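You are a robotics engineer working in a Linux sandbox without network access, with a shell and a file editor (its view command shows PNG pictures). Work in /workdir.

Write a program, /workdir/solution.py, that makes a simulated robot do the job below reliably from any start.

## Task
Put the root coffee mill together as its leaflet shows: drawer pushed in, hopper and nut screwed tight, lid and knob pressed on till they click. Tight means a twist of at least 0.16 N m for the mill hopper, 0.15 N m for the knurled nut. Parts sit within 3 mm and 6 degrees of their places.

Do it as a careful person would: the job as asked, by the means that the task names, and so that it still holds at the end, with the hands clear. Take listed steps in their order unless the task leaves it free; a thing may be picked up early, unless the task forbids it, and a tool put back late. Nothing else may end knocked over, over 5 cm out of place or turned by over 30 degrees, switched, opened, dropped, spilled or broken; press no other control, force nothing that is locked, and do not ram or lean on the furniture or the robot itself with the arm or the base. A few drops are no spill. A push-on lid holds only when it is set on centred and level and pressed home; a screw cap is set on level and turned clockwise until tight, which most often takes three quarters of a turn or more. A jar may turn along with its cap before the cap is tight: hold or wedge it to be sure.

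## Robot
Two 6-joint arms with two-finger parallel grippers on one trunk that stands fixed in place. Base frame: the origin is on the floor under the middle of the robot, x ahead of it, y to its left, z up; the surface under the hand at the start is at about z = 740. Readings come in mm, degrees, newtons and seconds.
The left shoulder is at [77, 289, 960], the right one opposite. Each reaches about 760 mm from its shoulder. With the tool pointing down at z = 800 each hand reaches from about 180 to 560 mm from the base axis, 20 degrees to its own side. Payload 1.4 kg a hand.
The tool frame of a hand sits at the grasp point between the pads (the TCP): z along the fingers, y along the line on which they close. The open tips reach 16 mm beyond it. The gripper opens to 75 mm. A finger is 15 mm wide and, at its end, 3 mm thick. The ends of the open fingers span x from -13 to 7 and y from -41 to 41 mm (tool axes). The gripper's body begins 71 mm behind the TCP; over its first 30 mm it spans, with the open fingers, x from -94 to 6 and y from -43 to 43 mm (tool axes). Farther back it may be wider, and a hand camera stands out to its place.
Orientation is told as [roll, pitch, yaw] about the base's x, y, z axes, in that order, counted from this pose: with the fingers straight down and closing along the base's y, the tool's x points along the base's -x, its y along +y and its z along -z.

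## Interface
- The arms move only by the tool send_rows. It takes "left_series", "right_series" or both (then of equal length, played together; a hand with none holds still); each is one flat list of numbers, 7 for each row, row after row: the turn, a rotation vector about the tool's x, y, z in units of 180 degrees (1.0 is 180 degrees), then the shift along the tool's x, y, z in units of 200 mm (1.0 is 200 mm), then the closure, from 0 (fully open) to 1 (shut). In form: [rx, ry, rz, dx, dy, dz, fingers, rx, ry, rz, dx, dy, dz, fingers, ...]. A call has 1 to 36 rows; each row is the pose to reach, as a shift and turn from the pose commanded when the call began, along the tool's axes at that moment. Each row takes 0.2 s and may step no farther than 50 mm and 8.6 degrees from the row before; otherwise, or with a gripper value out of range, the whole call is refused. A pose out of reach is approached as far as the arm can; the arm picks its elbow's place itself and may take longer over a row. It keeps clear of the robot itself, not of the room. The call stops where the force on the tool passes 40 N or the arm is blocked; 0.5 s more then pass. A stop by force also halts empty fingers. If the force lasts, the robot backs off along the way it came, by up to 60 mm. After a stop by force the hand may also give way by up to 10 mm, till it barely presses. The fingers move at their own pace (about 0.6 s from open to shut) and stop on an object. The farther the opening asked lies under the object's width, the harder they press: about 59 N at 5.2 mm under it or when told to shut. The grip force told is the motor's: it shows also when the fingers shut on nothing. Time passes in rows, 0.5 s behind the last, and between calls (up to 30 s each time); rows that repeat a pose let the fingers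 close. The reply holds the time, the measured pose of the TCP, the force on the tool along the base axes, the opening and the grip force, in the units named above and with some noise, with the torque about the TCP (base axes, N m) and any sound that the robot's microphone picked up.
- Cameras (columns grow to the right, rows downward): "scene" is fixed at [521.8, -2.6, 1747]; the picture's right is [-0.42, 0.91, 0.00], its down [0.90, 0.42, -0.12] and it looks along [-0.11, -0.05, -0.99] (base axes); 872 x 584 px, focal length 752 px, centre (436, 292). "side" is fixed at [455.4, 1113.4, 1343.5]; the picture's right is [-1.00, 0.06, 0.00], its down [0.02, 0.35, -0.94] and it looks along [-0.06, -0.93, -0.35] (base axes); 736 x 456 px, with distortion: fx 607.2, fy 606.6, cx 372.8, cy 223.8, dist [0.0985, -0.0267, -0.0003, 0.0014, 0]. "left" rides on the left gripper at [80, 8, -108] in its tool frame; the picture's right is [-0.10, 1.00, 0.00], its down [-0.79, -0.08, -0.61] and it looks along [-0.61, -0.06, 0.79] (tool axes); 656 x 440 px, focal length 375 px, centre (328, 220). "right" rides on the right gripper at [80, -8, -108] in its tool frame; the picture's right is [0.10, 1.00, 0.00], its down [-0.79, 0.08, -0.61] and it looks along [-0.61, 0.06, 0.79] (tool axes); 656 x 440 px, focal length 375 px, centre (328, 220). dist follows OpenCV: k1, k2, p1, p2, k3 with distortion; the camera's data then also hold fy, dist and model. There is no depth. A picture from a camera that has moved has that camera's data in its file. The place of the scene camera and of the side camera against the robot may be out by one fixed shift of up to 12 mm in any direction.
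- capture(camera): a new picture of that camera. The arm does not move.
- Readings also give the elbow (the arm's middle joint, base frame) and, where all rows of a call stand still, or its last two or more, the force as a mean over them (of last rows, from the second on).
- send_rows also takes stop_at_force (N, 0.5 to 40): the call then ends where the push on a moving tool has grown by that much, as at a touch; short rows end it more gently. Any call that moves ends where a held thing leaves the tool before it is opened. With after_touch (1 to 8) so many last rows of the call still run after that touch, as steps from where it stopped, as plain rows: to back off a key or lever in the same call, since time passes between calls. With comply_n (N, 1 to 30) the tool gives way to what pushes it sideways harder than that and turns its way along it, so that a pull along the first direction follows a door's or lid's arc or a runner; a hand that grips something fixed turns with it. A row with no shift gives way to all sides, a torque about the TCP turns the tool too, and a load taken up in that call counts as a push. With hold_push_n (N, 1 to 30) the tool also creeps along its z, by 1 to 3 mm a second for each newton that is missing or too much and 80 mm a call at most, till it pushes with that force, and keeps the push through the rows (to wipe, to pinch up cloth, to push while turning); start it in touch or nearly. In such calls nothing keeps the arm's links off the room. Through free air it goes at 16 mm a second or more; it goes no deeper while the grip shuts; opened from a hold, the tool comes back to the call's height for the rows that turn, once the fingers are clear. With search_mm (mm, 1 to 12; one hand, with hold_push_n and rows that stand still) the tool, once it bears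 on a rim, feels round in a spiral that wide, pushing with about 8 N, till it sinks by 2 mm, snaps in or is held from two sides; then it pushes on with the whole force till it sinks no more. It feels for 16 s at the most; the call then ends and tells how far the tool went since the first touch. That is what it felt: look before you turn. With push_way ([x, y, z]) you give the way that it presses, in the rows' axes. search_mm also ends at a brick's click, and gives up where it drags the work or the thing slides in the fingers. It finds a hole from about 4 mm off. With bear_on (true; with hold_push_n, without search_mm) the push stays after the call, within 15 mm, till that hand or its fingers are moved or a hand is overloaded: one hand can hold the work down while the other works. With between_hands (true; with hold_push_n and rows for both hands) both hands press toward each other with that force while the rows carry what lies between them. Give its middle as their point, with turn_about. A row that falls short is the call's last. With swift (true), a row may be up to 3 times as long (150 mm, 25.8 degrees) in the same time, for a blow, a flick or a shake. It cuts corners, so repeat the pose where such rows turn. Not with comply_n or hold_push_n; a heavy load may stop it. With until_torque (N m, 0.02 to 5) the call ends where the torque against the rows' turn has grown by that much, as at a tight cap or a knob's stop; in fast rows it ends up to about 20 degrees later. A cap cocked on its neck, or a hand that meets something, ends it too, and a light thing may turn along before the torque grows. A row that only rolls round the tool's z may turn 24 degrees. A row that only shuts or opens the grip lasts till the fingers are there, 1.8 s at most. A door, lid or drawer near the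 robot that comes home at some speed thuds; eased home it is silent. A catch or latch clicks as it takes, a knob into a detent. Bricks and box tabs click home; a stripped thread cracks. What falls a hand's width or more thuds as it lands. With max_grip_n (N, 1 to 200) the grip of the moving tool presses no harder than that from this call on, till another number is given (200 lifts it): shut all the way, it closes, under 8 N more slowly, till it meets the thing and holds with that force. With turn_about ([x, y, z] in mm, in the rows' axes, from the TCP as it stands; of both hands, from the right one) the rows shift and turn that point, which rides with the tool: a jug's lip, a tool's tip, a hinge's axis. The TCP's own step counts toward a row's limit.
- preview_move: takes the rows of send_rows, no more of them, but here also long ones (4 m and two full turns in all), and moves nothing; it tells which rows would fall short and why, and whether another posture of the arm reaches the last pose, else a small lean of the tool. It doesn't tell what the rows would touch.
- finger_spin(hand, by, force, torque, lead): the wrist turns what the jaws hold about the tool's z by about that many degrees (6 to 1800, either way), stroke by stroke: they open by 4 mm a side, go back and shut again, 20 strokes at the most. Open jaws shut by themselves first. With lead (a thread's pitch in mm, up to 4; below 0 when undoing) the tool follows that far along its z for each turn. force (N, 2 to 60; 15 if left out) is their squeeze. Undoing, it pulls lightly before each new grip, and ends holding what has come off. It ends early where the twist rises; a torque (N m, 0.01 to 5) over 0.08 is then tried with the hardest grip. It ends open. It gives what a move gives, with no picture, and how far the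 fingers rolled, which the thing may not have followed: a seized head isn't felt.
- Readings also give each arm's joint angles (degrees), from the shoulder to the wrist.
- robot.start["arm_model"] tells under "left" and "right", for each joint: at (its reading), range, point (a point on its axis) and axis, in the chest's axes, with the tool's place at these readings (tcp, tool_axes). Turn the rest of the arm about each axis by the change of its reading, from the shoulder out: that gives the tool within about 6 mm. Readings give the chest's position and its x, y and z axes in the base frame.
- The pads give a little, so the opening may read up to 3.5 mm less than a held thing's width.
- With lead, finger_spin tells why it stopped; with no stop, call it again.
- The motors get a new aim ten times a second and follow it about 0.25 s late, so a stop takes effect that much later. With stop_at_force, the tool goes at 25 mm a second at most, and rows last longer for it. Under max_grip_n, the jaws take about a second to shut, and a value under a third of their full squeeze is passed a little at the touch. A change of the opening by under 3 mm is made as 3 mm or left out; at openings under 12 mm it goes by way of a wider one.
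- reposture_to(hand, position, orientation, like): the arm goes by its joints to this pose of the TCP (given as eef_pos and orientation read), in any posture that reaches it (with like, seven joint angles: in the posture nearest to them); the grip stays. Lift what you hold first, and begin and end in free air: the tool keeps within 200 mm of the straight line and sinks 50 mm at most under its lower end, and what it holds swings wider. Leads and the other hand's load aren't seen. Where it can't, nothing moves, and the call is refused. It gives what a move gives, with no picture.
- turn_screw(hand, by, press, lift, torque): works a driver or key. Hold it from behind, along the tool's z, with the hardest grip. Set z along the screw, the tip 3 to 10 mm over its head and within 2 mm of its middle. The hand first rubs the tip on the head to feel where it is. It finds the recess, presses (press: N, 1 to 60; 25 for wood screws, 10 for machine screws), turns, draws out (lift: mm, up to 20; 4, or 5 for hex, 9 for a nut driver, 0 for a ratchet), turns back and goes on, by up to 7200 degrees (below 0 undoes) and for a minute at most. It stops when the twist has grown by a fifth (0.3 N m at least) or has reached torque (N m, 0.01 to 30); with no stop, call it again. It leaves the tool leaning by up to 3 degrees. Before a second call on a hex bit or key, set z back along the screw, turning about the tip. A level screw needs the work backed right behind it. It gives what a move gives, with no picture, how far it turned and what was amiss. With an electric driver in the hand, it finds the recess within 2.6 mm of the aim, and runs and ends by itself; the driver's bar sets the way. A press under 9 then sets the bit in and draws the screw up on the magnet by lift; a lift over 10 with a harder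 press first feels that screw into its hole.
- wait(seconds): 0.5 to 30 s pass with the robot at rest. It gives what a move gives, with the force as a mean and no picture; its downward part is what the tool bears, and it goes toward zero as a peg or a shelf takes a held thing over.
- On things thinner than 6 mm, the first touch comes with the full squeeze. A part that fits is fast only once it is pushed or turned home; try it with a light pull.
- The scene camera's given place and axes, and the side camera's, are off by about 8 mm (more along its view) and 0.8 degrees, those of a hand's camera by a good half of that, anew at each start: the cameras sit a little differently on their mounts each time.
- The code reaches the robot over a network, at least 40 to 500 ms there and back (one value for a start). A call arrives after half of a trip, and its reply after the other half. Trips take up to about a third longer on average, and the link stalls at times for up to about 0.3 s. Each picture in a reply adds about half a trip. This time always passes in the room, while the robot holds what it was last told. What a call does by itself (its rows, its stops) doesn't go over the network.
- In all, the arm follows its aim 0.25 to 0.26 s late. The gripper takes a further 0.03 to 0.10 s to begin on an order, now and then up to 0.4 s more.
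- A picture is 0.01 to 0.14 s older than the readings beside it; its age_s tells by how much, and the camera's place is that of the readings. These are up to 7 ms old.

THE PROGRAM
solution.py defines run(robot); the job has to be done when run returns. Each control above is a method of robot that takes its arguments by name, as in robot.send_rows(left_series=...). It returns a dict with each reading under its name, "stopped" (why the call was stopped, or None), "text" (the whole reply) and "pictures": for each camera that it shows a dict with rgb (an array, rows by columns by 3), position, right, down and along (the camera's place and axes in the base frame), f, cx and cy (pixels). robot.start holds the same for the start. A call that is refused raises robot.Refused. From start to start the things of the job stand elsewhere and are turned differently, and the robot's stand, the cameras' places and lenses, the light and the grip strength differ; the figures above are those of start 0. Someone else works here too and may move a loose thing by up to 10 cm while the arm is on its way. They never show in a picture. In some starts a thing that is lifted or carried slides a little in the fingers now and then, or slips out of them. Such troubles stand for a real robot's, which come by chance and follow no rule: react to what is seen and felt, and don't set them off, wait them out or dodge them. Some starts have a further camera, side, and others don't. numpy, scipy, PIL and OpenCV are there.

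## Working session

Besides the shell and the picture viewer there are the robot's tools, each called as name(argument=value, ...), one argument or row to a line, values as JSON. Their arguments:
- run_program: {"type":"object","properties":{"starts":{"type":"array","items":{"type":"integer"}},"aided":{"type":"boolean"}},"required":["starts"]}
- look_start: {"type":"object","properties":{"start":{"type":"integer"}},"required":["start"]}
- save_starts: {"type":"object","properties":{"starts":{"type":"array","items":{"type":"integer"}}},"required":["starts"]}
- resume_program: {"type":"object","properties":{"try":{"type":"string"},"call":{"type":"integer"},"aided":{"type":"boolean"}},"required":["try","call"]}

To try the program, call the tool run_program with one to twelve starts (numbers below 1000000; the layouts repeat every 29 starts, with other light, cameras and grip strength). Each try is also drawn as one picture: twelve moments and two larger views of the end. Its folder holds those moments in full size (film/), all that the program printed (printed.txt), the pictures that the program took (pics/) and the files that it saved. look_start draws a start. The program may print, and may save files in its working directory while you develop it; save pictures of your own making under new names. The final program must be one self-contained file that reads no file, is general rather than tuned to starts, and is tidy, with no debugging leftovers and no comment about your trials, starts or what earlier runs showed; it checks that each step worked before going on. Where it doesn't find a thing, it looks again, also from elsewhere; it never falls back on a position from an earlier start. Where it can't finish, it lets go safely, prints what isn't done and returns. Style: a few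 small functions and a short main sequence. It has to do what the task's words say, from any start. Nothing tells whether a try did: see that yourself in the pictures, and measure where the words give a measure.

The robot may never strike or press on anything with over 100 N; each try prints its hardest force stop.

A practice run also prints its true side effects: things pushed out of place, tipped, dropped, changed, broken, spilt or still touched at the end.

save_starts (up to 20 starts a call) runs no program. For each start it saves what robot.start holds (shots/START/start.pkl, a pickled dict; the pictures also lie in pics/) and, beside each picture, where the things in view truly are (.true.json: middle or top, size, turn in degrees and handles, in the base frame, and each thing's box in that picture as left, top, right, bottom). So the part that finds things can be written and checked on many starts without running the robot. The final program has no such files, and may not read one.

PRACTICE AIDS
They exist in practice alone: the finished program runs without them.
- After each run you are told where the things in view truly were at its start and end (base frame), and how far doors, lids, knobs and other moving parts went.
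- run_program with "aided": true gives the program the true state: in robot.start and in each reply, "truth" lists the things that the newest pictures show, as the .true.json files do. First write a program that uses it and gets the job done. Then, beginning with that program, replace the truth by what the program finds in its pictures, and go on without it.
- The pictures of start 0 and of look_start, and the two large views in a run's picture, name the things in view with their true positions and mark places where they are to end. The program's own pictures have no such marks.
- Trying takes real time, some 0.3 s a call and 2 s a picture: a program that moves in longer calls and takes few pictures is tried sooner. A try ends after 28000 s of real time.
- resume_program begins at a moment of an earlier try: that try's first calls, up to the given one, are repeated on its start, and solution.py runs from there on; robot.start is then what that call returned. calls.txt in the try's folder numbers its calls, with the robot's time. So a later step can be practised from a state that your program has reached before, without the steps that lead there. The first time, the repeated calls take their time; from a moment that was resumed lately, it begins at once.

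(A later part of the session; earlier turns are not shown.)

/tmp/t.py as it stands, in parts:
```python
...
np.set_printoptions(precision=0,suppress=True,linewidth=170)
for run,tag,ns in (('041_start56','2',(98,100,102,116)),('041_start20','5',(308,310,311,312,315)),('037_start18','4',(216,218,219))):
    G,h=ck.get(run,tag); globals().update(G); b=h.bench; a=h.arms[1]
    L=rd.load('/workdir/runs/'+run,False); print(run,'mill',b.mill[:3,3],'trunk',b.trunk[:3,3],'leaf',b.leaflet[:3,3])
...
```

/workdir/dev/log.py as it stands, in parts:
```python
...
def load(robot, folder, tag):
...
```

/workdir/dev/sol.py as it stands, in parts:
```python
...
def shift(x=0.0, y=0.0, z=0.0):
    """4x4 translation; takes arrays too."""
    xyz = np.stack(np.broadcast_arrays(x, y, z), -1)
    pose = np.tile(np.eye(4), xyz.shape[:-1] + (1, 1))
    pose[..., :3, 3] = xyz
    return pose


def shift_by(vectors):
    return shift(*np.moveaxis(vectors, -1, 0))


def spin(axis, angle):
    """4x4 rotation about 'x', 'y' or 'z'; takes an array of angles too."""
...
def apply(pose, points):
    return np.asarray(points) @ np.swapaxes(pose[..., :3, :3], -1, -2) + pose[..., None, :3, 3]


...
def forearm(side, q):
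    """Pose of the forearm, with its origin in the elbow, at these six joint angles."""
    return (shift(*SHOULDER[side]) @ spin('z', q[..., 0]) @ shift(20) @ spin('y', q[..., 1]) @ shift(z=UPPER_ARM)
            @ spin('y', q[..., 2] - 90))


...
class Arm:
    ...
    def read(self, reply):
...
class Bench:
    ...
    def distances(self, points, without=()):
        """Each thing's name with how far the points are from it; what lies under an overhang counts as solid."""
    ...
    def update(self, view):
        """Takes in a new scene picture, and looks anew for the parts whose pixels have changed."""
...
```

```bash
cd /workdir; cat src/8_job.py
```

```text
# ---------------------------------------------------------------- the steps of the job

# Heights over the table at which a part can catch on its way down, and last the one at which it rests.
LEDGES = {'spindle': (80, 64.2), 'burr': (88, 82), 'hopper': (86.5,), 'lid': (167.7, 163, 154.9, 148.8, 126.5),
          'spacer': (167.7, 159.6, 153.5, 142.7), 'crank': (167.7, 159.6, 152.8), 'nut': (167,), 'knob': (178.5, 164.5)}
# Where to try next when it has caught: along and across the line of sight, and turned.
SEEKING = [(0, 0, 0), (0, 0, 0), (1, 0, 5), (-1, 0, -5), (0, 1, 0), (0, -1, 0), (2, 0, 10), (-2, 0, -10),
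           (1, 1, 5), (-1, -1, -5), (1, -1, 0), (-1, 1, 0)]
SPINDLE_TOP = [Round('steel', (80, 89.3), (6, 6), 't')] + SHAPES['spindle'][3:]
SNUG, TIGHT = 0.2, 0.26    # N m beyond the wrist's own friction
SQUEEZE = {'hopper': 20, 'nut': 200}


def at_height(pose, height):
    return shift(z=TABLE + height - pose[2, 3]) @ pose


def fetch(hands, name):
    """Takes a part and brings it before its seat, having set aside what is in the way."""
    for _ in range(12):
        hands.clear_doubts(name)
        carry = hands.planner.next_carry(name)
        hands.use(carry.arm)
        if not (hands.inspect(carry.name) and hands.descend(carry)):
            continue
        if not carry.hold.opening:
            hands.drag(carry)
            continue
        hands.take(carry)
        if carry.fits:
            return hands.carry_to(shift_by(hands.planner.seats(name)[1]) @ carry.goal)
        hands.put_down(carry.goal)
    raise Trouble(f'the way for the {name} could not be cleared')


def sink(hands, aim, ledges):
    """Lowers the held part past ledge after ledge, leaning on it where it catches. Gives its height in the end."""
    for ledge in ledges:
        passed = ledge + 4 if ledge == ledges[-1] else ledge - 2.5
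        height = (hands.arm.pose @ hands.in_hand)[2, 3] - TABLE
        if height > passed or ledge == ledges[-1]:
            hands.arm.move(at_height(aim, ledge - 5), hands.in_hand, speed=2.5, free=False)
            height = hands.locate()[2, 3]
        if height > passed:
            hands.arm.lean(-6 * UP, hands.in_hand)
            height = hands.locate()[2, 3]
        if height > passed:
            break
    return height


def lower(hands, name):
    """Lets the held part down onto its seat; where it catches, lifts it and tries a little aside."""
    arm, ledges, beyond = hands.arm, np.array(LEDGES[name]), 0.0

    def goal():
        return upright(*hands.bench.home(name)[:3, 3], yaw_of(hands.carry.goal))

    if name == 'knob':
        hands.see_fitted('crank')
    height = hands.locate()[2, 3]
    for level in (OVER_SPINDLE - 3, ledges[0] + 12):
        if height > level + 2 and level > ledges[0] + 10:
            hands.line_up(at_height(goal(), level), (2.5, 5, 2))
    for along, across, turn in SEEKING:
        ledges = ledges[min((ledges > height + 2.5).sum(), len(ledges) - 1):]
        outside = ledges[0] == LEDGES[name][0]
        sight = goal()[:3, 3] - (arm.pose @ arm.mount)[:3, 3]
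        step, turn = (1.7, 0) if outside else (0.9, turn * (name == 'crank'))
        aside = apply(spin('z', bearing(sight)), [(step * along - beyond, step * across, 0)])[0]
        aim = shift_by(aside) @ goal() @ spin('z', turn)
        hands.line_up(at_height(aim, ledges[0] + 7), (0.9, 4, 1.2))
        height = sink(hands, aim, ledges)
        if height < min(ledges[-1] + 4, ledges[-2:].mean() if len(ledges) > 1 else np.inf):
            return
        if abs(height - LEDGES[name][0]) < 2.5:
            beyond = np.clip(0.7 * (height - ledges[0]) * norm(sight[:2]) / max(-sight[2], 50), -1.5, 1.5)
        arm.move(at_height(aim, ARRIVAL[name] if name == 'knob' else height + 7), hands.in_hand, speed=4)
        if name == 'knob':
            hands.see_fitted('crank')
            height = ARRIVAL[name]
    raise Trouble(f'the {name} does not go on')


def leave(hands, name):
    """Lets a part go on the mill and lifts the hand off it."""
    if hands.held:
        pose = hands.bench.fitted[name] = hands.release()
        if name != 'drawer':
            pose[:2, 3] = hands.bench.home(name)[:2, 3]
    hands.arm.lift(35)


def check(hands, name):
    """Looks whether a part is home, from up to three places. A click counts unless the pictures gainsay it."""
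    bench, home, seen = hands.bench, hands.bench.home(name), False
    target = home[:3, 3] + corners_of(SHAPES[name])[:, 2].max() * UP + (name == 'drawer') * 33 * home[:3, 0]
    for side in (None, 0, 40):
        if hands.see_fitted(name, None if side is None else hands.look_at(target, 160, [name], side)):
            seen, pose = True, bench.fitted[name]
            miss = abs(pose[2, 3] - home[2, 3]) - 1.5 if name in hands.clicked else norm(pose[:3, 3] - home[:3, 3])
            if miss < (2 if side is None else 2.5) and tilt_of(pose) < (12 if name == 'crank' else 5):
                if name != 'crank':
                    bench.fitted[name] = upright(*home[:3, 3], yaw_of(home if name == 'drawer' else pose))
                return
    if not seen and name in hands.clicked:
        return
    if not seen and hands.seek(name):
        del bench.fitted[name]
    hands.clicked.discard(name)
    raise Trouble(f'the {name} is not home')


def reach(hands, name, tool, hold):
    """Brings the open hand around a part on the mill; tool is the TCP pose from its base, in the room's axes."""
    arm, fitted = hands.arm, hands.bench.fitted
    arm.set_gap(hold.opening)
    hands.travel(shift_by(fitted[name][:3, 3] + 25 * UP) @ tool)
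    hands.see_fitted(name)
    arm.move(shift_by(fitted[name][:3, 3]) @ tool)
    hands.see_fitted(name)
    arm.settle(shift_by(fitted[name][:3, 3]) @ tool, (2, 2.5, 2))


def bring(hands, name):
    """Has a part in hand on its seat: fetches it, or takes hold again where an earlier go left it."""
    bench = hands.bench
    if name in bench.fitted:
        carry = hands.planner.regrip(name)
        hands.use(carry.arm)
        reach(hands, name, spin('z', yaw_of(carry.goal)) @ carry.tool, carry.hold)
        hands.hold(carry, upright(*bench.fitted[name][:3, 3], yaw_of(carry.goal)))
        del bench.fitted[name]
    else:
        fetch(hands, name)
    lower(hands, name)


def set_on(hands, name):
    bring(hands, name)
    leave(hands, name)
    check(hands, name)


def read_square(hands, name):
    """Finds how the spindle's square is turned, from three sides."""
    pose, scores = hands.bench.fitted[name], 0
    hands.use(hands.planner.nearest_arm(pose[:3, 3]))
    options = pose @ yaws(90, 5)
    for side in (-45, 0, 45):
        view = hands.look_at(pose[:3, 3] + 93 * UP, 130, [name], side)
        fits = [fit(view, SPINDLE_TOP, option, spread(0.7, 0.7, 0.7, 0.05, 0.05, 1)) for option in options]
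        scores += np.array([(found.support - 0.2) * found.count for found in fits])
    hands.bench.fitted[name] = options[np.argmax(2 * scores + np.roll(scores, 1) + np.roll(scores, -1))]


def set_crank(hands, name):
    if name not in hands.bench.fitted:
        read_square(hands, 'spindle')
    set_on(hands, name)


def press(hands, name):
    """Presses the held part down and eases off, harder each time; gives up where it yields without a click."""
    arm, clicks = hands.arm, hands.arm.clicks
    arm.relax()
    rest, place, newton, eased = arm.command, arm.pose @ hands.in_hand, arm.preload(-UP, hands.in_hand), 0
    for force in (4, 8, 14, 20, 25, 30, 35, 40, 45):
        forces, eased = np.interp(range(1, 29), (0, 17, 19, 28), (eased, force, force, min(force, 8))), min(force, 8)
        if arm.play(rest + np.outer(forces, newton)):
            return
        if arm.clicks > clicks or norm(difference(arm.pose @ hands.in_hand, place)[:3]) > 11:
            break
    arm.play(np.linspace(arm.command, rest, 5)[1:])


def press_on(hands, name):
    """Sets a part on and presses it till it clicks."""
    if name not in hands.clicked:
        clicks = hands.arm.clicks
        bring(hands, name)
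        if hands.arm.clicks == clicks:
            press(hands, name)
        if hands.arm.clicks == clicks:
            raise Trouble(f'the {name} does not click')
        hands.clicked.add(name)
        leave(hands, name)
    if name == 'knob':
        hands.see_crank()
    check(hands, name)


def enter(hands, goal):
    """Brings the drawer's back end into the mill; where it strikes the front, aims a little to the other side."""
    mill, aside = hands.bench.mill, np.zeros(3)
    goal = inv(mill) @ goal
    for _ in range(10):
        hands.line_up(mill @ shift_by(aside + (52, 0, 0)) @ goal, (1.2, 1.5, 0.8))
        hands.arm.move(mill @ shift_by(aside + (36, 0, 0)) @ goal, hands.in_hand, speed=3, free=False)
        miss = (hands.locate() - goal)[:3, 3]
        if miss[0] < 41:
            return
        aside -= np.clip(miss / 2, -1.2, 1.2) * (0, 1, 1)
    raise Trouble('the drawer does not go in')


def slide_in(hands, name):
    """Slides the drawer in as far as the grip allows, then pushes it home with the fingertips."""
    bench, home, out = hands.bench, hands.bench.home(name), hands.bench.mill[:3, 0]
    if name not in bench.fitted:
        fetch(hands, name)
        enter(hands, hands.carry.goal)
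        hands.arm.move(shift(z=-1.5) @ hands.carry.goal, hands.in_hand, speed=5, free=False)
        hands.locate()
        leave(hands, name)
    arm, tool = hands.planner.drawer_push()
    hands.use(arm)
    arm.set_gap(30)
    hands.travel(shift_by(((bench.fitted[name] - home)[:3, 3] @ out + 14) * out) @ tool)
    hands.see_mill(arm.look(), unsure=[name])
    arm.move(shift_by(-2 * out) @ tool, speed=4, free=False)
    rest = arm.command
    arm.play(np.linspace(rest, rest + arm.preload(-7 * out, FINGERTIP), 7)[1:])
    arm.play(np.linspace(arm.command, rest, 5)[1:])
    arm.move(shift_by(25 * out) @ tool)
    bench.fitted[name] = home
    hands.travel(hands.planner.viewpoint(arm, apply(bench.mill, [(52, 0, 35)])[0], 170, [name]))
    check(hands, name)


def turning(hands, angle, step):
    """Commands that turn the hand about the spindle, bearing lightly down."""
    arm = hands.arm
    turns = hands.bench.about_axis(np.linspace(0, angle, int(abs(angle) / step) + 2)[1:])
    path = arm.joints_for(turns @ arm.pose)
    return path + sag(path) + arm.preload(-4 * UP)


def twist(hands, angle):
    """Turns what the fingers hold; tells whether its resistance ended the stroke."""
    aims = turning(hands, angle, 5)
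    return bool(hands.arm.play([*aims, aims[-1] - hands.arm.preload(-4 * UP)], until_torque=SNUG))


def pull_tight(hands, angle, friction):
    """Turns on in small steps; tells whether the twist got high enough, three times in a row or once by far."""
    arm, twists, tight = hands.arm, [0, 0], False
    for aim in turning(hands, angle, 3):
        stopped = arm.play([aim])
        twists.append(arm.twist - friction)
        tight = max(np.mean(twists[-3:]), twists[-1] - 0.08) > TIGHT
        if stopped or tight:
            break
    arm.relax()
    return tight


def tighten(hands, name, stroke):
    """Screws a cap down stroke by stroke, and pulls it tight once it resists."""
    arm, hold, bench, home = stroke.arm, HOLDS[name][0], hands.bench, hands.bench.home(name)
    snug, frictions = False, [0.12]
    hands.use(arm)
    reach(hands, name, spin('z', yaw_of(home)) @ stroke.tool, hold)
    for _ in range(int(3600 / stroke.angle)):
        hands.grip(name, hold, SQUEEZE[name])
        above = bench.fitted[name][2, 3] - home[2, 3]
        tight = snug and pull_tight(hands, -stroke.angle, np.median(frictions))
        snug = not snug and twist(hands, -stroke.angle) and above < 2.5
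        if above > 2.5 and not arm.cut_short:
            frictions.append(arm.twist)
        arm.set_gap(hold.opening)
        if tight and above < 1.8:
            return leave(hands, name)
        if bench.guard:
            bench.guard.settle(stroke.stop, (5, 4, 4))
        grip = shift(z=max(above - 1.5, -0.5)) @ home @ stroke.tool
        arm.move(grip, speed=30)
        if not hands.see_fitted(name):
            raise Trouble(f'the {name} is not seen')
        arm.settle(grip, (2.5, 2.3, 3))
    raise Trouble(f'the {name} does not screw down')


def start_thread(hands, name):
    """Sets a cap on and gives it its first part of a turn."""
    if name not in hands.bench.fitted:
        bring(hands, name)
        twist(hands, -FIRST_STROKE)
        leave(hands, name)


def screw_hopper(hands, name):
    start_thread(hands, name)
    tighten(hands, name, hands.planner.stroke(name))
    check(hands, name)


def screw_nut(hands, name):
    """The spindle turns along with the nut, so the other hand stops the crank meanwhile."""
    start_thread(hands, name)
    hands.see_crank()
    stroke = hands.planner.crank_stop()
    guard, stop = stroke.arm.other, stroke.stop
    hands.use(guard)
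    guard.set_gap(0)
    hands.travel(shift(z=30) @ stop)
    hands.see_mill(guard.look(), unsure=[name])
    guard.move(stop)
    hands.see_mill(guard.look(), unsure=[name])
    guard.settle(stop, (3, 3, 3))
    hands.bench.guard = guard
    tighten(hands, name, stroke)
    check(hands, name)
    hands.withdraw()


def turn_crank(hands, direction):
    """Turns the crank by the tight nut to a direction, counted from the leaflet's."""
    hold = HOLDS['nut'][0]
    for _ in range(10):
        angle = wrap(direction - hands.see_crank())
        if abs(angle) < 3:
            return
        stroke = hands.planner.stroke('nut')
        angle = np.clip(angle, -stroke.angle, stroke.angle)
        hands.use(stroke.arm)
        reach(hands, 'nut', spin('z', yaw_of(hands.bench.mill) - (stroke.angle + angle) / 2) @ stroke.tool, hold)
        hands.grip('nut', hold, SQUEEZE['nut'])
        twist(hands, angle)
        hands.arm.set_gap(hold.opening)
        leave(hands, 'nut')
    raise Trouble('the crank does not turn to its place')


def press_knob(hands, name):
    if name not in hands.bench.fitted:
        hands.clear_doubts(name)
        turn_crank(hands, hands.planner.handy_crank_direction())
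    press_on(hands, name)


def aim_crank(hands, name):
    turn_crank(hands, 0)


STEPS = [(slide_in, 'drawer'), (set_on, 'spindle'), (set_on, 'burr'), (screw_hopper, 'hopper'), (press_on, 'lid'),
         (set_on, 'spacer'), (set_crank, 'crank'), (screw_nut, 'nut'), (press_knob, 'knob'), (aim_crank, 'crank')]


def attempt(hands, step, name):
    """Does a step; after a trouble it recovers and tries again. Tells whether the step is done."""
    troubles = Counter()
    while sum(troubles.values()) < 14 and max(troubles.values(), default=0) < 5:
        try:
            if troubles:
                hands.recover()
            step(hands, name)
            return True
        except (Trouble, hands.robot.Refused) as trouble:
            print(f'Trouble with the {name}: {trouble}')
            troubles[str(trouble)] += 1
            hands.arm.mishaps.append(hands.arm.pose)
    return False


def let_go(hands, _):
    if hands.held:
        hands.recover()
    hands.withdraw()


def run(robot):
    try:
        hands = Hands(robot)
    except Trouble as trouble:
        print('Nothing is done:', trouble)
        return
    left = list(STEPS)
    while left and attempt(hands, *left[0]):
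        del left[0]
    attempt(hands, let_go, 'hands')
    print('Not done: ' + ', '.join(dict.fromkeys(name for _, name in left)) if left else 'The mill is put together.')
```

```bash
cd /workdir; cat src/5_bench.py
```

```text
# ---------------------------------------------------------------- what is where

KEYED = ('drawer', 'crank')    # the other parts are round
PERIOD = {'drawer': 360, 'crank': 360, 'spindle': 90}    # the spindle stands in a square block
MILL_FROM_ABOVE = BODY[:1] + LUGS + BODY[1:]
MILL_BLOCK = [BODY[0], Box('wood', (-50, 50), (-50, 50), (0, 80)), BODY[-1], *LUGS]
CRANK_WALL = [Box('iron', (10, 74), (-6.2, 6.2), (-153, 1)), *SHAPES['crank']]
STANDING, IN_BLOCK = {**SHAPES, 'spindle': BLOCK + [Round('steel', (30, 105), (5, 4))]}, shift(z=2)
# How parts can come to lie, as (roll, dip).
STANCES = {'drawer': [(0, 0), (90, 0), (180, 0), (-90, 0), (0, -90)], 'crank': [(0, 0), (90, 0), (180, 13), (-90, 0)],
           'spindle': [(0, 0), (0, 95), (0, 78)], 'spacer': [(0, 0), (0, 90)],
           'burr': [(0, 0), (0, 90), (0, 180)], 'hopper': [(0, 0), (0, 90), (0, 180)]}
# Where the parts belong, in the mill's frame.
HOMES = {'drawer': shift(19, 0, 11.2), 'spindle': shift(z=64.2), 'burr': shift(z=80), 'hopper': shift(z=80),
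         'lid': shift(z=125), 'spacer': shift(z=142.7), 'crank': upright(0, 0, 152.8, 90), 'nut': shift(z=161),
         'knob': shift(0, PIN, 160.5)}


def yaws(period=360, step=15):
    return spin('z', np.arange(0, period or 1, step))


def stances(name):
    """All ways in which a part can lie on the table."""
    turns = []
    for roll, dip in STANCES.get(name, [(0, dip) for dip in range(0, 181, 30)]):
        count = 18 if name in KEYED or name == 'spindle' and dip else max(1, round(14 * np.sin(np.radians(dip))))
        turns.append(yaws(360, 360 / count) @ spin('x', roll) @ spin('y', dip))
    return np.concatenate(turns)


def tumbling(name, pose, place, turn):
    """Freedom of a part that may tip over on the table, in its own axes."""
    follow = np.eye(6)
    follow[:3] = np.c_[pose[:3, :3].T, -np.radians(np.cross(np.eye(3), middle_of(SHAPES[name]))).T]
    return follow @ spread(place, place, place / 3, turn, turn, turn if name in KEYED else 0.01) @ follow.T


def on_table(name, pose, place, turn):
    """Freedom of a part on the table."""
    if stands(pose):
        return spread(place, place, 0.2, 0.1, 0.1, turn if name in PERIOD else 0.01)
    return tumbling(name, pose, place, turn)


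def centre(name, pose):
    return apply(pose, [middle_of(SHAPES[name])])[0]


def table_room(poses, hand):
    """Spare room under the hand at these TCP poses; the fingertips may touch the table."""
    local, needed = hand
    return (poses[..., 2, :3] @ local.T + poses[..., 2, 3:] - TABLE - needed)[..., local[:, 2] < 0].min(-1)


def teeth(view, pose, others):
    """Evidence that the burr's teeth show at the top of this pose and not at its bottom, from -2 to 2."""
    evidence, angle = 0, np.linspace(0, 2 * np.pi, 144, endpoint=False)
    for sign, z in ((1, 16), (-1, 0)):
        rings = np.array([apply(pose, circle(radius, z, count=144)[:, :3]) for radius in (13, 14, 15)])
        facing = sign * pose[:3, 2] @ (view.pose[:3, 3] - pose[:3, 3]) / norm(view.pose[:3, 3] - pose[:3, 3])
        if facing > 0.25 and (view.sees(rings[1]) & ~hidden(rings[1], view.pose[:3, 3], others)).mean() > 0.5:
            light = np.log(view.sample(view.rgb.mean(2), view.pixels(rings)) + 10)
            ripple = abs(light @ np.exp(1j * TEETH * angle)).max() / 72
            evidence += sign * np.clip(ripple / 0.14 - 1, -1, 1)
    return evidence


def rank(name, view, options, others, turn, touched):
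    """Fits a part on the table from each (score, pose, ...); gives (score, pose, support), best first.

    A part that the hands have not touched most likely stands.
    """
    shape, ranked = SHAPES[name], []
    for score, pose, *_ in options:
        found = fit(view, shape, likeness(view, shape, pose, 14)[1], tumbling(name, pose, 3, turn), others)
        middle = centre(name, found.pose)
        level = centre(name, resting(shape, middle, found.pose))[2]
        pose = resting(shape, view.on_level(view.pixels(middle[None]), level)[0], found.pose)
        score += (found.support - 0.22) * found.count * (1 if not stands(pose) else 1.1 if touched else 2.5)
        score += 40 * teeth(view, found.pose, others) if name == 'burr' else 0
        ranked.append((score, pose, found.support))
    return sorted(ranked, key=first, reverse=True)


def likely_stances(name, view, place):
    """(score, pose) for the ways in which a part may lie at a place: those that match its colours, and the level ones."""
    shape = SHAPES[name]
    matches = sorted((likeness(view, shape, pose, 10) for pose in resting(shape, place, stances(name))), key=first)
    return [(0, pose) for k, (_, pose) in enumerate(matches[::-1]) if k < 24 or name not in KEYED and abs(pose[2, 2]) > 0.99]


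def holds_spindle(view, block):
    freedom = spread(0.7, 0.7, 0.5, 0.7, 0.7, 0.1)
    return fit(view, SHAPES['spindle'], block @ IN_BLOCK, freedom, [(BLOCK, block)]).support > 0.22


def find_mill(views):
    """Its drawer side is the one toward the robot."""
    for view in views:
        for score, mill in search(view, MILL_FROM_ABOVE, (480, 0), 560, yaws(180))[:1]:
            if score > 0.3:
                return mill if mill[:2, 0] @ mill[:2, 3] < 0 else mill @ spin('z', 180)
    raise Trouble('the mill was not found')


def find_leaflet(view, mill):
    """The big bright sheet that leans back behind the mill."""
    light = cv2.GaussianBlur(np.log(view.rgb.mean(2) + 6), (0, 0), 1)
    bright = (light > np.median(light[view.colours()['table'] > 0.8]) + 0.35).astype(np.float32)
    bright = cv2.GaussianBlur(bright, (0, 0), 3) - 0.4
    sheet = np.array([(0, y, z) for y in range(-200, 201, 25) for z in range(10, 320, 30)])
    border = np.array([(0, y, -14) for y in range(-200, 201, 10)]
                      + [(0, y, z) for y in (-224, 224) for z in range(10, 320, 15)])
    best = mill @ shift(-200)
    for step, count in ((20, 12), (5, 3)):
        offsets = step * np.arange(-count, count + 1)
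        x, y, yaw = (grid.ravel() for grid in np.meshgrid(offsets, offsets, step * np.arange(-4, 5) / 4))
        poses = best @ shift(x, y) @ spin('z', yaw)
        inside, outside = (view.sample(bright, view.pixels(apply(poses @ LEAFLET_LEAN, points))).mean(1)
                           for points in (sheet, border))
        best = poses[np.argmax(inside - 0.5 * outside)]
    return best @ LEAFLET_LEAN


class Bench:
    """Poses of the mill, of its parts and of what stands around them. Doubtful parts have to be sought."""

    def __init__(self, overview, mill):
        self.overview, self.mill, self.leaflet, self.trunk = overview, mill, find_leaflet(overview, mill), TRUNK_POSE
        self.loose, self.fitted, self.block, self.guard = {}, {}, None, None
        self.doubtful, self.touched = set(SHAPES), set()
        self.survey(SHAPES)
        self.still = cv2.dilate(self.claimed(overview), np.ones((15, 15))) == 0    # pixels that never showed a part

    def put(self, name, pose):
        """Notes a part on the table; a standing spindle is in its block."""
        self.loose[name] = upright(*pose[:2, 3], yaw=yaw_of(pose)) if stands(pose) else pose
        if name == 'spindle' and stands(pose):
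            self.block, self.loose[name] = self.loose[name], self.loose[name] @ IN_BLOCK
        self.doubtful.discard(name)

    def stayed(self, name, before):
        """Whether a loose part still has about this pose. One that has moved may also have tipped over."""
        moved = difference(self.loose[name], before)
        if norm(moved[:3]) > 12 and name != 'spindle':
            self.doubtful.add(name)
        return norm(moved[:3]) <= 12 and abs(wrap(moved[5], PERIOD.get(name, 360))) < 15

    def home(self, name):
        """Where a part belongs now: the crank follows the spindle's square, and the knob the crank's pin."""
        home = self.mill @ HOMES[name]
        if name == 'crank' and 'spindle' in self.fitted:
            return upright(*home[:3, 3], yaw_of(self.fitted['spindle']))
        if name == 'knob' and 'crank' in self.fitted:
            return upright(*apply(self.fitted['crank'], [(PIN, 0, 22)])[0, :2], home[2, 3])
        return home

    def things(self, without=()):
        """(shape, pose) of everything that is known, by name."""
        things = {name: (SHAPES[name], pose) for name, pose in {**self.loose, **self.fitted}.items()}
        things.update(mill=(BODY + LUGS, self.mill), leaflet=(LEAFLET, self.leaflet), trunk=(TRUNK, self.trunk))
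        if self.block is not None:
            things['block'] = BLOCK, self.block
        if self.guard is not None:
            things['guard'] = SHUT_HAND, self.guard.pose
        return {name: thing for name, thing in things.items() if name not in without}

    def assembly(self, names):
        """The mill with these fitted parts as one shape."""
        return BODY + [Placed(SHAPES[name], inv(self.mill) @ self.fitted[name]) for name in names]

    def about_axis(self, angle):
        """A turn about the spindle."""
        return self.mill @ spin('z', angle) @ inv(self.mill)

    def distances(self, points, without=()):
        """Each thing's name with how far the points are from it; what lies under an overhang counts as solid."""
        flat = points.reshape(-1, 3)
        for name, (shape, pose) in self.things(without).items():
            shape = MILL_BLOCK if name == 'mill' else CRANK_WALL if name == 'crank' and name in self.fitted else shape
            corners = apply(pose, corners_of(shape))
            near = np.flatnonzero(flat[:, 2] < corners[:, 2].max() + 44)
            near = near[((flat[near] > corners.min(0) - 44) & (flat[near] < corners.max(0) + 44)).all(1)]
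            local, distance = apply(inv(pose), flat[near]), np.full(len(flat), 60.0)
            distance[near] = np.min([distance[near]] + [solid.distance(local) for solid in shape], 0)
            yield name, distance.reshape(points.shape[:-1])

    def room(self, poses, hand, without=()):
        """Spare room between the hand at these TCP poses and each thing."""
        room = {name: (distance - hand[1]).min(-1) for name, distance in self.distances(apply(poses, hand[0]), without)}
        return room if 'table' in without else {**room, 'table': table_room(poses, hand)}

    def bare_spots(self):
        """Places on the table around the mill, each with the radius that is bare there."""
        steps = np.arange(-400, 401, 4.0)
        grid = np.dstack([*np.meshgrid(self.mill[0, 3] + steps, self.mill[1, 3] + steps), np.full((201, 201), TABLE)])
        table = self.overview.sample(self.overview.colours()['table'], self.overview.pixels(grid))
        bare = cv2.morphologyEx((table > 0.4).astype(np.uint8), cv2.MORPH_CLOSE, np.ones((3, 3)))
        radius = 4 * cv2.distanceTransform(np.pad(bare, 1), cv2.DIST_L2, 3)[1:-1, 1:-1]
        return grid[::6, ::6].reshape(-1, 3), radius[::6, ::6].ravel()

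    def claimed(self, view, without=()):
        """The pixels of the things whose place is sure."""
        image = np.zeros_like(view.blind)
        for shape, pose in self.things([*without, *self.doubtful, 'trunk', 'leaflet']).values():
            paint(view, shape, pose, image)
        return image

    def standing(self, view, name, near, radius):
        """Scores and poses of a doubtful part as it may stand in a view."""
        claimed = self.claimed(view, ['block'] * (name == 'spindle'))
        return search(view, STANDING[name], near, radius, yaws(PERIOD.get(name)), claimed)

    def survey(self, names):
        """Looks for these doubtful parts standing on the table; the likeliest finds claim their pixels first."""
        view = self.overview
        claimed = self.claimed(view, ['block'] * ('spindle' in names))
        finds = [(*find, name) for name in names for find in self.standing(view, name, self.mill[:2, 3], 440)]
        for score, pose, name in sorted(finds, key=first, reverse=True):
            drawn = silhouette(view, STANDING[name], pose)
            if score > 0.45 and name in self.doubtful and (claimed[drawn] > 0).mean() < 0.4:
                claimed |= drawn
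                self.put(name, pose)

    def update(self, view):
        """Takes in a new scene picture, and looks anew for the parts whose pixels have changed."""
        changed, self.overview = view.changes(self.overview), view
        self.still &= cv2.dilate(cv2.erode(changed.astype(np.uint8), np.ones((3, 3))), np.ones((13, 13))) == 0
        moved = {name: pose for name, pose in self.loose.items() for drawn in [silhouette(view, SHAPES[name], pose)]
                 if name not in self.doubtful and changed[drawn].sum() > 0.2 * drawn.sum()}
        self.doubtful.update(moved)
        self.survey([name for name in moved if stands(moved[name])])
        for name, before in moved.items():
            self.stayed(name, before)

    def is_free(self, places):
        """Whether no thing whose place is sure takes up these places."""
        return np.all([distance > (20 if thing == 'trunk' else 0)
                       for thing, distance in self.distances(places, self.doubtful)], 0)

    def is_hidden(self, places):
        """Whether the scene camera has no clear view of these places."""
        view, points = self.overview, (places[:, None] + circle(8, 0, count=4)[:, :3]).reshape(-1, 3)
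        things = [*self.things(self.doubtful).values(), (PARKED_ARMS, self.trunk)]
        return (hidden(points, view.pose[:3, 3], things) | ~view.sees(points)).reshape(-1, 4).any(1)

    def has_changed(self, places):
        """Whether the scene camera has ever seen a part or a change at these places."""
        return self.overview.sample(self.still.astype(np.uint8), self.overview.pixels(places), outside=1)[:, 0] == 0

    def sightings(self, view, name, near, radius):
        """Up to two poses in which a view may show a doubtful part. One that never fell may be anywhere, but it stands."""
        touched, found = name in self.touched, {}
        finds = [] if touched else self.standing(view, name, near, radius)
        if touched or name != 'spindle':
            claimed = self.claimed(view) | (self.still if view is self.overview else 0)
            finds += search(view, SHAPES[name], near, radius, stances(name), claimed)
        for score, pose in sorted(finds, key=first, reverse=True):
            place = centre(name, pose)[None]
            likely = self.is_hidden(place) if touched else stands(pose)
            least = 0.2 if self.has_changed(place) else 0.3 if likely else 0.5 if stands(pose) else 1
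            if score > least and self.is_free(place) and all(norm(place - other) > 15 for other in found):
                found[tuple(place[0])] = pose
        return list(found.values())[:2]

    def hiding_places(self, near):
        """Free places around the mill, first those that the scene camera cannot see, and those near a point."""
        steps = np.arange(-320, 321, 20)
        places = apply(self.mill, [(x, y, 8) for x in steps for y in steps if np.hypot(x, y) < 330])
        places = places[self.is_free(places) & (places[:, 0] > 220)]
        return places[np.argsort(norm(places - near, axis=1) - 150 * self.is_hidden(places))]
```

```bash
cd /workdir; cat src/3_vision.py
```

```text
# ---------------------------------------------------------------- pictures

# log red/blue, log green/blue and log brightness against the table's paint, and their spread
COLOURS = {'table': ((0, 0, -0.1), (0.07, 0.05, 0.4)), 'dark': ((0.1, 0.03, -1.2), (0.25, 0.15, 0.4)),
           'iron': ((0.24, 0.08, -0.4), (0.08, 0.05, 0.35)), 'steel': ((0.26, 0.1, 0.5), (0.13, 0.07, 0.35)),
           'wood': ((0.64, 0.29, -0.2), (0.16, 0.09, 0.5)), 'red': ((0.95, 0.1, -0.5), (0.3, 0.09, 0.6)),
           'gold': ((1.15, 0.76, -0.1), (0.35, 0.22, 0.6))}


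class View:
    """A picture with its camera's pose; blind marks the pixels that the hand itself covers."""

    def __init__(self, picture, pose=None):
        self.rgb = np.asarray(picture['rgb'], np.float32)
        self.focal, self.centre = picture['f'], np.array([picture['cx'], picture['cy']]) - 0.5
        self.pose = pose
        if pose is None:
            self.pose = shift(*picture['position'])
            self.pose[:3, :3] = np.array([picture['right'], picture['down'], picture['along']]).T
        self.blind = np.zeros(self.rgb.shape[:2], np.uint8)
        self._slopes, self._colours = {}, None

    def pixels(self, points):
        local = apply(inv(self.pose), points)
        return local[..., :2] / np.maximum(local[..., 2:], 10) * self.focal + self.centre

    def rays(self, pixels):
        rays = np.c_[(pixels - self.centre) / self.focal, np.ones(len(pixels))] @ self.pose[:3, :3].T
        return rays / norm(rays, axis=1, keepdims=True)

    def on_level(self, pixels, z):
        rays = self.rays(pixels)
        return self.pose[:3, 3] + rays * (z - self.pose[2, 3]) / rays[:, 2:]

    def sample(self, image, pixels, outside=0):
        maps = pixels.astype(np.float32).reshape(len(pixels), -1, 2)
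        return cv2.remap(image, maps, None, cv2.INTER_LINEAR, borderValue=outside)

    def sees(self, points):
        return self.sample(self.blind, self.pixels(points), outside=1)[:, 0] == 0

    def contrast(self, pixels, normals, blur=0.7):
        """Slope of the colours across an edge: all of it, and its excess over the slope along the edge."""
        if blur not in self._slopes:
            smooth = cv2.GaussianBlur(np.sqrt(self.rgb + 8), (0, 0), blur)
            self._slopes[blur] = [cv2.Scharr(smooth, -1, i, 1 - i) * blur / 22 for i in (1, 0)]
        gx, gy = (self.sample(slope, pixels) for slope in self._slopes[blur])
        nx, ny = normals.T.astype(np.float32)[:, :, None, None]
        across, along = norm(gx * nx + gy * ny, axis=2), norm(gx * ny - gy * nx, axis=2)
        return across, np.maximum(across - along, 0)

    def changes(self, before):
        """The pixels that differ from an earlier picture of the same fixed camera."""
        step = np.subtract(*(np.log(cv2.GaussianBlur(view.rgb, (0, 0), 1.2) + 15) for view in (self, before)))
        step = abs(step - np.median(step, (0, 1))).max(2)
        return step > 0.08 + 3 * np.median(step)

    def colours(self):
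        """For each colour, how likely each pixel shows it."""
        if self._colours is None:
            log = np.log(cv2.GaussianBlur(self.rgb, (0, 0), 0.8) + 6)
            tone = np.dstack([log[..., 0] - log[..., 2], log[..., 1] - log[..., 2], log.mean(2)])
            lit = tone[tone[..., 2] > np.percentile(tone[..., 2], 20)][::7]
            paint = np.percentile(lit, 6, axis=0)
            for _ in range(4):
                paint = np.median(lit[abs(lit[:, 0] - paint[0]) < 0.07], axis=0)
            odds = {name: np.exp(-0.5 * (((tone - paint - mean) / spread) ** 2).sum(2)).astype(np.float32)
                    for name, (mean, spread) in COLOURS.items()}
            total = sum(odds.values()) + 0.005
            self._colours = {name: odd / total for name, odd in odds.items()}
        return self._colours


class HandView(View):
    """A picture of a hand camera. What lies between the pads is hidden only by the fronts of the fingers."""

    def __init__(self, picture, mount, gap):
        super().__init__(picture, mount)
        self.mount, self.gap, self.fronts = mount, gap, self.blind.copy()
        for points in [*fingers(gap), RAIL]:
            fill(self.blind, self.pixels(points), 1)
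            fill(self.fronts, self.pixels(points[points[:, 0] > 0]), 1)
        self.blind, self.fronts = (cv2.dilate(mask, np.ones((size, size), np.uint8))
                                   for mask, size in ((self.blind, 7), (self.fronts, 5)))

    def sees(self, points):
        between = abs(apply(self.mount @ inv(self.pose), points)[:, 1]) < self.gap / 2
        return super().sees(points) | between & (self.sample(self.fronts, self.pixels(points), outside=1)[:, 0] == 0)


def fill(image, pixels, value):
    hull = cv2.convexHull(np.round(np.clip(pixels, -2000, 3000) * 16).astype(np.int32))
    cv2.fillConvexPoly(image, hull, value, shift=4)


def paint(view, shape, pose, image, corner=(0, 0)):
    """Draws a shape into an image as numbers of colours, counted from 1. A steel ring's wall mirrors any colour."""
    names = [None, *COLOURS, 'any']
    level = stands(pose) or len(shape) == 1 and tilt_of(pose) > 155
    for solid in shape:
        patches = [(solid.corners(), solid.colour)]
        if 'h' in getattr(solid, 'rims', '') and solid.colour != 'red' and level:
            face, hole = (circle(r, solid.z[int(stands(pose))])[:, :3] for r in (solid.radius[1], 0.85 * solid.hole))
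            patches = [(solid.corners(), solid.colour.replace('steel', 'any')), (face, solid.colour), (hole, 'dark')]
        for points, colour in patches:
            fill(image, view.pixels(apply(pose, points)) - corner, names.index(colour))


def silhouette(view, shape, pose):
    image = np.zeros_like(view.blind)
    paint(view, shape, pose, image)
    return image > 0


def likeness(view, shape, pose, slack, level=True):
    """How well a shape's colours match near this pose: (score, better pose), moved level or across the view."""
    scale = view.focal / norm(pose[:3, 3] - view.pose[:3, 3])
    pixels = view.pixels(apply(pose, corners_of(shape)))
    rim, slack = int(7 * scale) + 1, int(slack * scale) + 1
    low, high = np.floor(pixels.min(0)).astype(int) - rim, np.ceil(pixels.max(0)).astype(int) + rim
    if (high - low).max() > 700:
        return 0.0, pose
    drawn = np.zeros((high - low)[::-1], np.uint8)
    paint(view, shape, pose, drawn, low)
    around = cv2.distanceTransform((drawn == 0).astype(np.uint8), cv2.DIST_L2, 3)
    window = np.dstack(np.meshgrid(*(np.arange(a - slack, b + slack) for a, b in zip(low, high))))
    known = 1 - view.sample(view.blind, window, outside=1).astype(np.float32)
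    colours = view.colours()

    def share(image, region):
        image = known * view.sample(image, window) + 0.4 * (1 - known)
        return cv2.matchTemplate(image, region.astype(np.float32), cv2.TM_CCORR) / region.sum()

    regions = {name: drawn == 1 + i for i, name in enumerate(COLOURS) if (drawn == 1 + i).any()}
    weights = {name: np.sqrt(region.sum()) for name, region in regions.items()}
    images = {**colours, 'dark': colours['dark'] + 0.6 * (colours['table'] + colours['iron']),
              'iron': colours['iron'] + 0.5 * colours['dark']}
    inside = sum(weights[name] * share(images[name], region) for name, region in regions.items())
    outside = share(0.5 * (1 + colours['table'] - colours[shape[0].colour]), (around > 1) & (around < rim))
    _, score, _, best = cv2.minMaxLoc(inside / sum(weights.values()) * outside)
    middle = apply(pose, [middle_of(shape)])
    pixel, eye = view.pixels(middle) + best - slack, view.pose[:3, 3]
    place = view.on_level(pixel, middle[0, 2]) if level else eye + view.rays(pixel) * norm(middle - eye)
    return score, shift_by((place - middle)[0]) @ pose


def search(view, shape, near, radius, turns, claimed=0):
    """Scores and poses of a shape on the table by its colours, best first; turns are the ways in which it may lie."""
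    narrow, wide = sorted(np.ptp(apply(turns[0], corners_of(shape))[:, :2], axis=0))
    main = [solid for solid in shape if solid.colour == shape[0].colour]
    level = np.median(apply(resting(shape, near, turns), [middle_of(main)])[..., 2])
    steps = np.arange(-radius, radius + 1, 2.0)
    grid = np.dstack([*np.meshgrid(near[0] + steps, near[1] + steps), np.full((len(steps),) * 2, level)])
    colours, pixels = view.colours(), view.pixels(grid)
    wanted = view.sample(colours[shape[0].colour] * ((view.blind | claimed) == 0), pixels)
    table = view.sample(colours['table'], pixels)
    response = cv2.GaussianBlur(wanted, (0, 0), narrow / 7) * (cv2.GaussianBlur(table, (0, 0), wide / 3) + 2 / radius)
    peaks = (response == cv2.dilate(response, np.ones((11, 11)))) & (response > 0.02)

    def likeliest(place, options, slack):
        return max((likeness(view, shape, pose, slack) for pose in resting(shape, place, options)), key=first)

    places = grid[peaks][np.argsort(-response[peaks])[:14 + 200 // len(turns)]]
    found = sorted((likeliest(place, turns, wide / 3 + 4) for place in places), key=first, reverse=True)[:5]
    for yaws in [(-7, 0, 7), (-3, 0, 3)] if len(turns) > 1 else [(0,)] * 2:
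        found = [likeliest(apply(pose, [middle_of(shape)])[0], spin('z', yaws) @ pose, 6) for _, pose in found]
    return sorted(found, key=first, reverse=True)


@dataclass
class Fit:
    pose: np.ndarray
    certainty: np.ndarray    # information matrix of a small move in the thing's own axes
    support: float           # share of its visible edge points that the picture confirms
    count: int               # number of visible edge points


def merit(found):
    return (found.support - 0.3) * found.count


def edges_in_view(view, shape, pose, others):
    eye = view.pose[:3, 3]
    edges = shape if isinstance(shape, np.ndarray) else outline(shape, apply(inv(pose), [eye])[0])
    points = apply(pose, edges[:, :3])
    solids = [] if isinstance(shape, np.ndarray) else [(shape, pose)]
    return edges[view.sees(points) & ~hidden(points, eye, solids + list(others))]


def project_edges(view, edges, pose):
    """Pixels and normals of edge points, and how the pixels follow a small move of the thing."""
    pixels = view.pixels(apply(pose, edges[:, :3]))
    along = view.pixels(apply(pose, edges[:, :3] + 0.1 * edges[:, 3:])) - pixels
    normals = along[:, ::-1] * (1, -1) / (norm(along, axis=1, keepdims=True) + 1e-9)
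    moved = [view.pixels(apply(pose @ from_vector(0.01 * step), edges[:, :3])) for step in np.eye(6)]
    return pixels, normals, np.stack([(m - pixels) / 0.01 for m in moved], -1)


def nearest_edges(view, pixels, normals, width):
    """Distance to the likeliest edge along each normal, and its weight."""
    offsets = np.arange(-width - 1, width + 1.1, 0.5)
    slope, strength = view.contrast(pixels[:, None] + normals[:, None] * offsets[:, None], normals)
    peak = (slope[:, 1:-1] >= slope[:, :-2]) & (slope[:, 1:-1] > slope[:, 2:])
    strength = strength[:, 1:-1] * peak
    best = (strength / (strength + 0.25) * np.exp(-0.5 * (offsets[1:-1] / (0.6 * width)) ** 2)).argmax(1)
    rows = np.arange(len(best))
    left, top, right = (slope[rows, best + i] for i in range(3))
    distance = offsets[best + 1] + 0.25 * np.clip((right - left) / np.maximum(2 * top - left - right, 1e-6), -1, 1)
    strength = strength[rows, best] ** 2
    return distance, strength / (strength + 0.015) / (1 + (distance / max(0.6, width / 4)) ** 2) ** 1.5


def confirmed(view, shape, pose, others):
    """How much more of a shape's outline lies on edges of the picture than by chance."""
    edges = edges_in_view(view, shape, pose, others)
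    if len(edges) < 12:
        return 0.0
    pixels, normals, _ = project_edges(view, edges, pose)
    return (nearest_edges(view, pixels, normals, 4)[1] - 0.15).sum()


def rough_fit(view, edges, pose, doubt):
    """Random search within the doubt for the move that lays most edge points on edges."""
    random = np.random.default_rng(0)
    pixels, normals, follow = project_edges(view, edges[::len(edges) // 160 + 1], pose)
    mean, cover = np.zeros(6), doubt
    for blur in (3, 3, 1.5, 1.5, 1.5, 0.7):
        moves = np.vstack([mean, random.multivariate_normal(mean, cover, 1200)])
        strength = view.contrast(pixels[:, None] + np.einsum('nik,mk->nmi', follow, moves), normals, blur)[1]
        score = (strength / (strength + 0.2)).mean(0) - 0.003 * (moves @ inv(doubt) * moves).sum(1)
        best = moves[np.argsort(-score)[:30]]
        mean, cover = best[:5].mean(0), np.cov(best.T) + 0.1 * cover
    return pose @ from_vector(best[0])


def spread(*sigmas):
    return np.diag(np.square(sigmas, dtype=float))


def fit(view, shape, guess, doubt, others=()):
    """Lays a shape's edges on the picture; doubt is the covariance of the guess in its own axes."""
    best = Fit(guess, np.zeros((6, 6)), 0.0, 0)
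    prior = inv(doubt)
    edges = edges_in_view(view, shape, guess, others)
    for pose in (guess, rough_fit(view, edges, guess, doubt)) if len(edges) > 12 else ():
        for step, width in enumerate((5, 4, 4, 3, 3, 2, 2, 2, 2)):
            if step % 3 == 0:
                edges = edges_in_view(view, shape, pose, others)
            if len(edges) <= 12:
                break
            pixels, normals, follow = project_edges(view, edges, pose)
            distance, weight = nearest_edges(view, pixels, normals, width)
            rows = np.einsum('ni,nik->nk', normals, follow)
            certainty = rows.T @ (rows * weight[:, None])
            pull = rows.T @ (weight * distance) + prior @ to_vector(inv(pose) @ guess)
            pose = pose @ from_vector(np.linalg.solve(certainty + prior, pull))
        else:
            best = max(best, Fit(pose, certainty, weight.mean(), len(edges)), key=lambda f: f.support)
    return best
```

```bash
cd /workdir; export OMP_NUM_THREADS=1; sed -i 's/for run,tag,ns/for rn,tag,ns/; s/ck.get(run,tag)/ck.get(rn,tag)/; s#/workdir/runs/.+run,False); print(run#/workdir/runs/'"'"'+rn,False); print(rn#' /tmp/t.py; rm -f /tmp/a.png; python3 /tmp/t.py 2>&1 | tail -30; ls -la /tmp/a.png
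```

```text
041_start56 mill [ 468. -159.  740.] trunk [ 70. -11. 740.] leaf [ 591. -261.  740.]
98 q [ 26.  42. 113.  61.   1.  -2.] tcp [ 227. -234.  786.] fa end [ 381. -152.  957.] spindle top in link4 [ 88. -45.   3.] in forearm [320. -45. 107.] leaf d [311.  61.  52.] False
100 q [ 27.  42. 116.  56.   1.  -2.] tcp [ 221. -230.  772.] fa end [ 370. -151.  949.] spindle top in link4 [ 92. -52.  11.] in forearm [315. -52. 122.] leaf d [314.  69.  41.] True
102 q [ 28.  43. 115.  57.   2.  -1.] tcp [ 220. -228.  774.] fa end [ 371. -148.  948.] spindle top in link4 [ 89. -56.  12.] in forearm [312. -56. 119.] leaf d [315.  65.  39.] True
116 q [ 35.  39. 122.  50.  -4. -10.] tcp [ 213. -232.  766.] fa end [ 328. -125.  953.] spindle top in link4 [ 104. -108.    7.] in forearm [ 319. -108.  134.] leaf d [356.  78.  17.] False
041_start20 mill [ 495. -109.  740.] trunk [ 62.  -6. 737.] leaf [ 530. -293.  740.]
308 q [ 44.  48. 107.  52.  19.  22.] tcp [ 184. -100.  762.] fa end [339. -36. 935.] spindle top in link4 [  64. -162.    9.] in forearm [ 293. -162.  103.] leaf d [369. -67. -14.] False
310 q [ 31.  52.  93.  62. -13. -27.] tcp [ 332. -214.  780.] fa end [429. -79. 954.] spindle top in link4 [ 58. -60. -18.] in forearm [306. -60.  67.] leaf d [300. -94.  56.] True
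311 q [ 31.  52.  93.  61. -13. -27.] tcp [ 337. -210.  773.] fa end [431. -78. 951.] spindle top in link4 [ 55. -60. -18.] in forearm [302. -60.  68.] leaf d [298. -96.  54.] True
312 q [ 31.  52.  93.  61. -13. -27.] tcp [ 338. -210.  774.] fa end [431. -78. 953.] spindle top in link4 [ 56. -60. -20.] in forearm [304. -60.  66.] leaf d [299. -96.  55.] True
315 q [ 16.  23. 117.  36.   3.  -3.] tcp [ 341. -219.  811.] fa end [ 387. -207. 1050.] spindle top in link4 [ 134.   63. -140.] in forearm [438.  63.  73.] leaf d [310.  30. 165.] True
037_start18 mill [ 526. -154.  740.] trunk [ 60.   0. 740.] leaf [ 640. -274.  740.]
216 q [19. 90. 17.  9. -9.  5.] tcp [757. -94. 809.] fa end [ 563. -135.  951.] spindle top in link4 [-56.  -6.  19.] in forearm [218.  -6.   7.] leaf d [241. -57.  92.] True
218 q [19. 87. 22.  7. -9.  5.] tcp [753. -93. 802.] fa end [ 562. -135.  947.] spindle top in link4 [-53.  -7.  18.] in forearm [221.  -7.  10.] leaf d [240. -56.  88.] True
219 q [19. 80. 29.  6. -9.  5.] tcp [753. -96. 838.] fa end [ 559. -137.  979.] spindle top in link4 [-80.  -6.   2.] in forearm [235.  -6. -19.] leaf d [258. -53. 114.] True
(456, 736, 3)
-rw-r--r-- 1 agent agent 1043041 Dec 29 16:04 /tmp/a.png
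```

View /tmp/a.png

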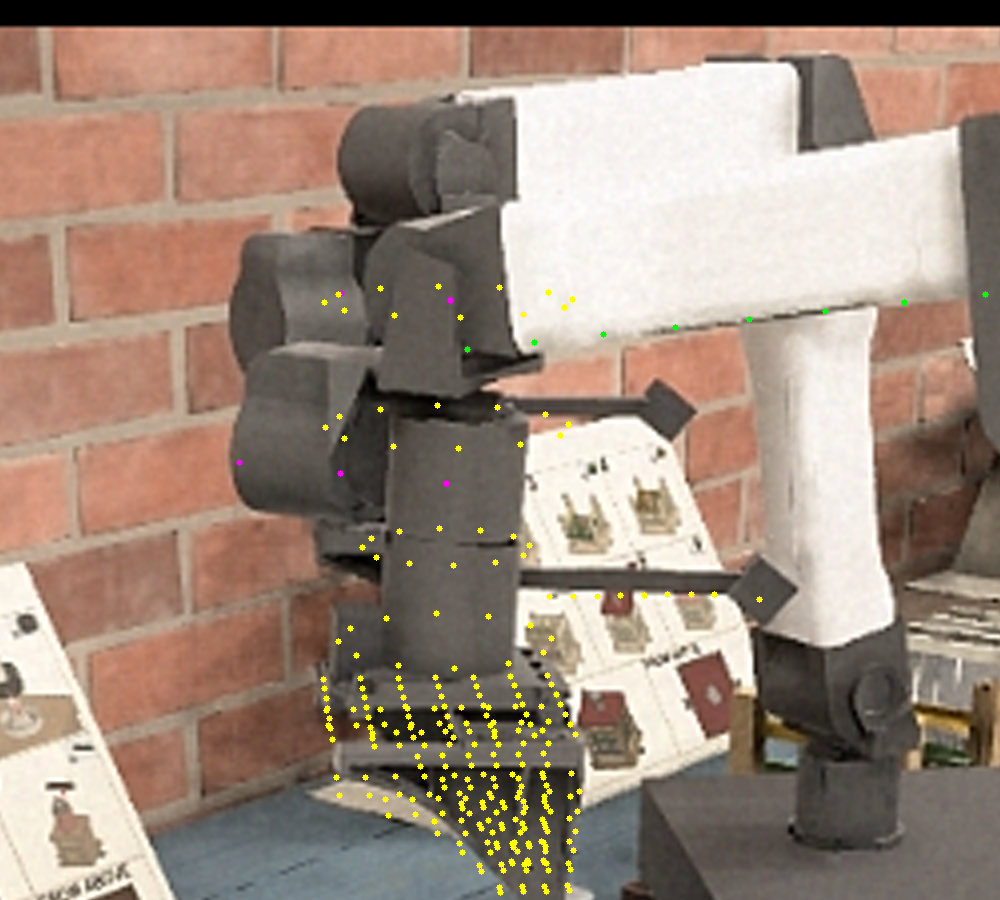

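```bash
cd /workdir; export OMP_NUM_THREADS=1; cat > /tmp/t.py <<'EOF'
import sys; sys.path.insert(0,'/workdir/dev'); import ck,rd,cv2,numpy as np
np.set_printoptions(precision=0,suppress=True,linewidth=170)
for rn,tag,ns in (('041_start56','2',(96,98,100,102,116)),('041_start20','5',(308,310,311,312,315)),('037_start18','4',(216,218,219))):
    G,h=ck.get(rn,tag); globals().update(G); b=h.bench; a=h.arms[1]
    L=rd.load('/workdir/runs/'+rn,False); print(rn,'mill',b.mill[:3,3],list(b.fitted))
    for n in ns:
        if 'right_eef_pos' not in L[n][2]: continue
        a.read(L[n][2]); q=a.q+a.errors[:6]; F=shift_by(a.errors[6:9])@forearm('right',q); E=F@shift(245,0,60)@spin('y',q[3]-90)
        P=apply(E,[(50,0,-68),(75,0,-68)])
        d={k:v.min().round() for k,v in b.distances(P) if v.min()<60}
        print(n,'q',a.q,'motor',P[1]-b.mill[:3,3],d,'leant' in L[n][2]['text'])
EOF
python3 /tmp/t.py 2>&1 | tail -30; grep -l leant runs/0[34]*/calls.txt runs/0[34]*/printed.txt 2>/dev/null | head
```

```text
041_start56 mill [ 468. -159.  740.] ['drawer', 'spindle']
98 q [ 26.  42. 113.  61.   1.  -2.] motor [-67.  16. 118.] {'mill': np.float64(39.0)} False
100 q [ 27.  42. 116.  56.   1.  -2.] motor [-75.  19. 111.] {'mill': np.float64(36.0)} True
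102 q [ 28.  43. 115.  57.   2.  -1.] motor [-76.  23. 110.] {'mill': np.float64(36.0)} True
116 q [ 35.  39. 122.  50.  -4. -10.] motor [-114.   52.  117.] {} False
041_start20 mill [ 495. -109.  740.] ['drawer', 'spindle', 'burr', 'hopper', 'lid']
308 q [ 44.  48. 107.  52.  19.  22.] motor [-137.   93.   97.] {} False
310 q [ 31.  52.  93.  62. -13. -27.] motor [-42.  45. 117.] {'spindle': np.float64(52.0), 'burr': np.float64(47.0), 'hopper': np.float64(32.0), 'lid': np.float64(35.0), 'mill': np.float64(39.0)} True
311 q [ 31.  52.  93.  61. -13. -27.] motor [-38.  47. 115.] {'spindle': np.float64(51.0), 'burr': np.float64(46.0), 'hopper': np.float64(32.0), 'lid': np.float64(35.0), 'mill': np.float64(36.0)} True
312 q [ 31.  52.  93.  61. -13. -27.] motor [-38.  47. 117.] {'spindle': np.float64(52.0), 'burr': np.float64(47.0), 'hopper': np.float64(32.0), 'lid': np.float64(34.0), 'mill': np.float64(38.0)} True
315 q [ 16.  23. 117.  36.   3.  -3.] motor [-38. -76. 241.] {} True
037_start18 mill [ 526. -154.  740.] ['drawer', 'spindle', 'burr', 'hopper']
216 q [19. 90. 17.  9. -9.  5.] motor [125.  49. 250.] {} True
218 q [19. 87. 22.  7. -9.  5.] motor [125.  49. 244.] {} True
219 q [19. 80. 29.  6. -9.  5.] motor [121.  47. 278.] {} True
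```

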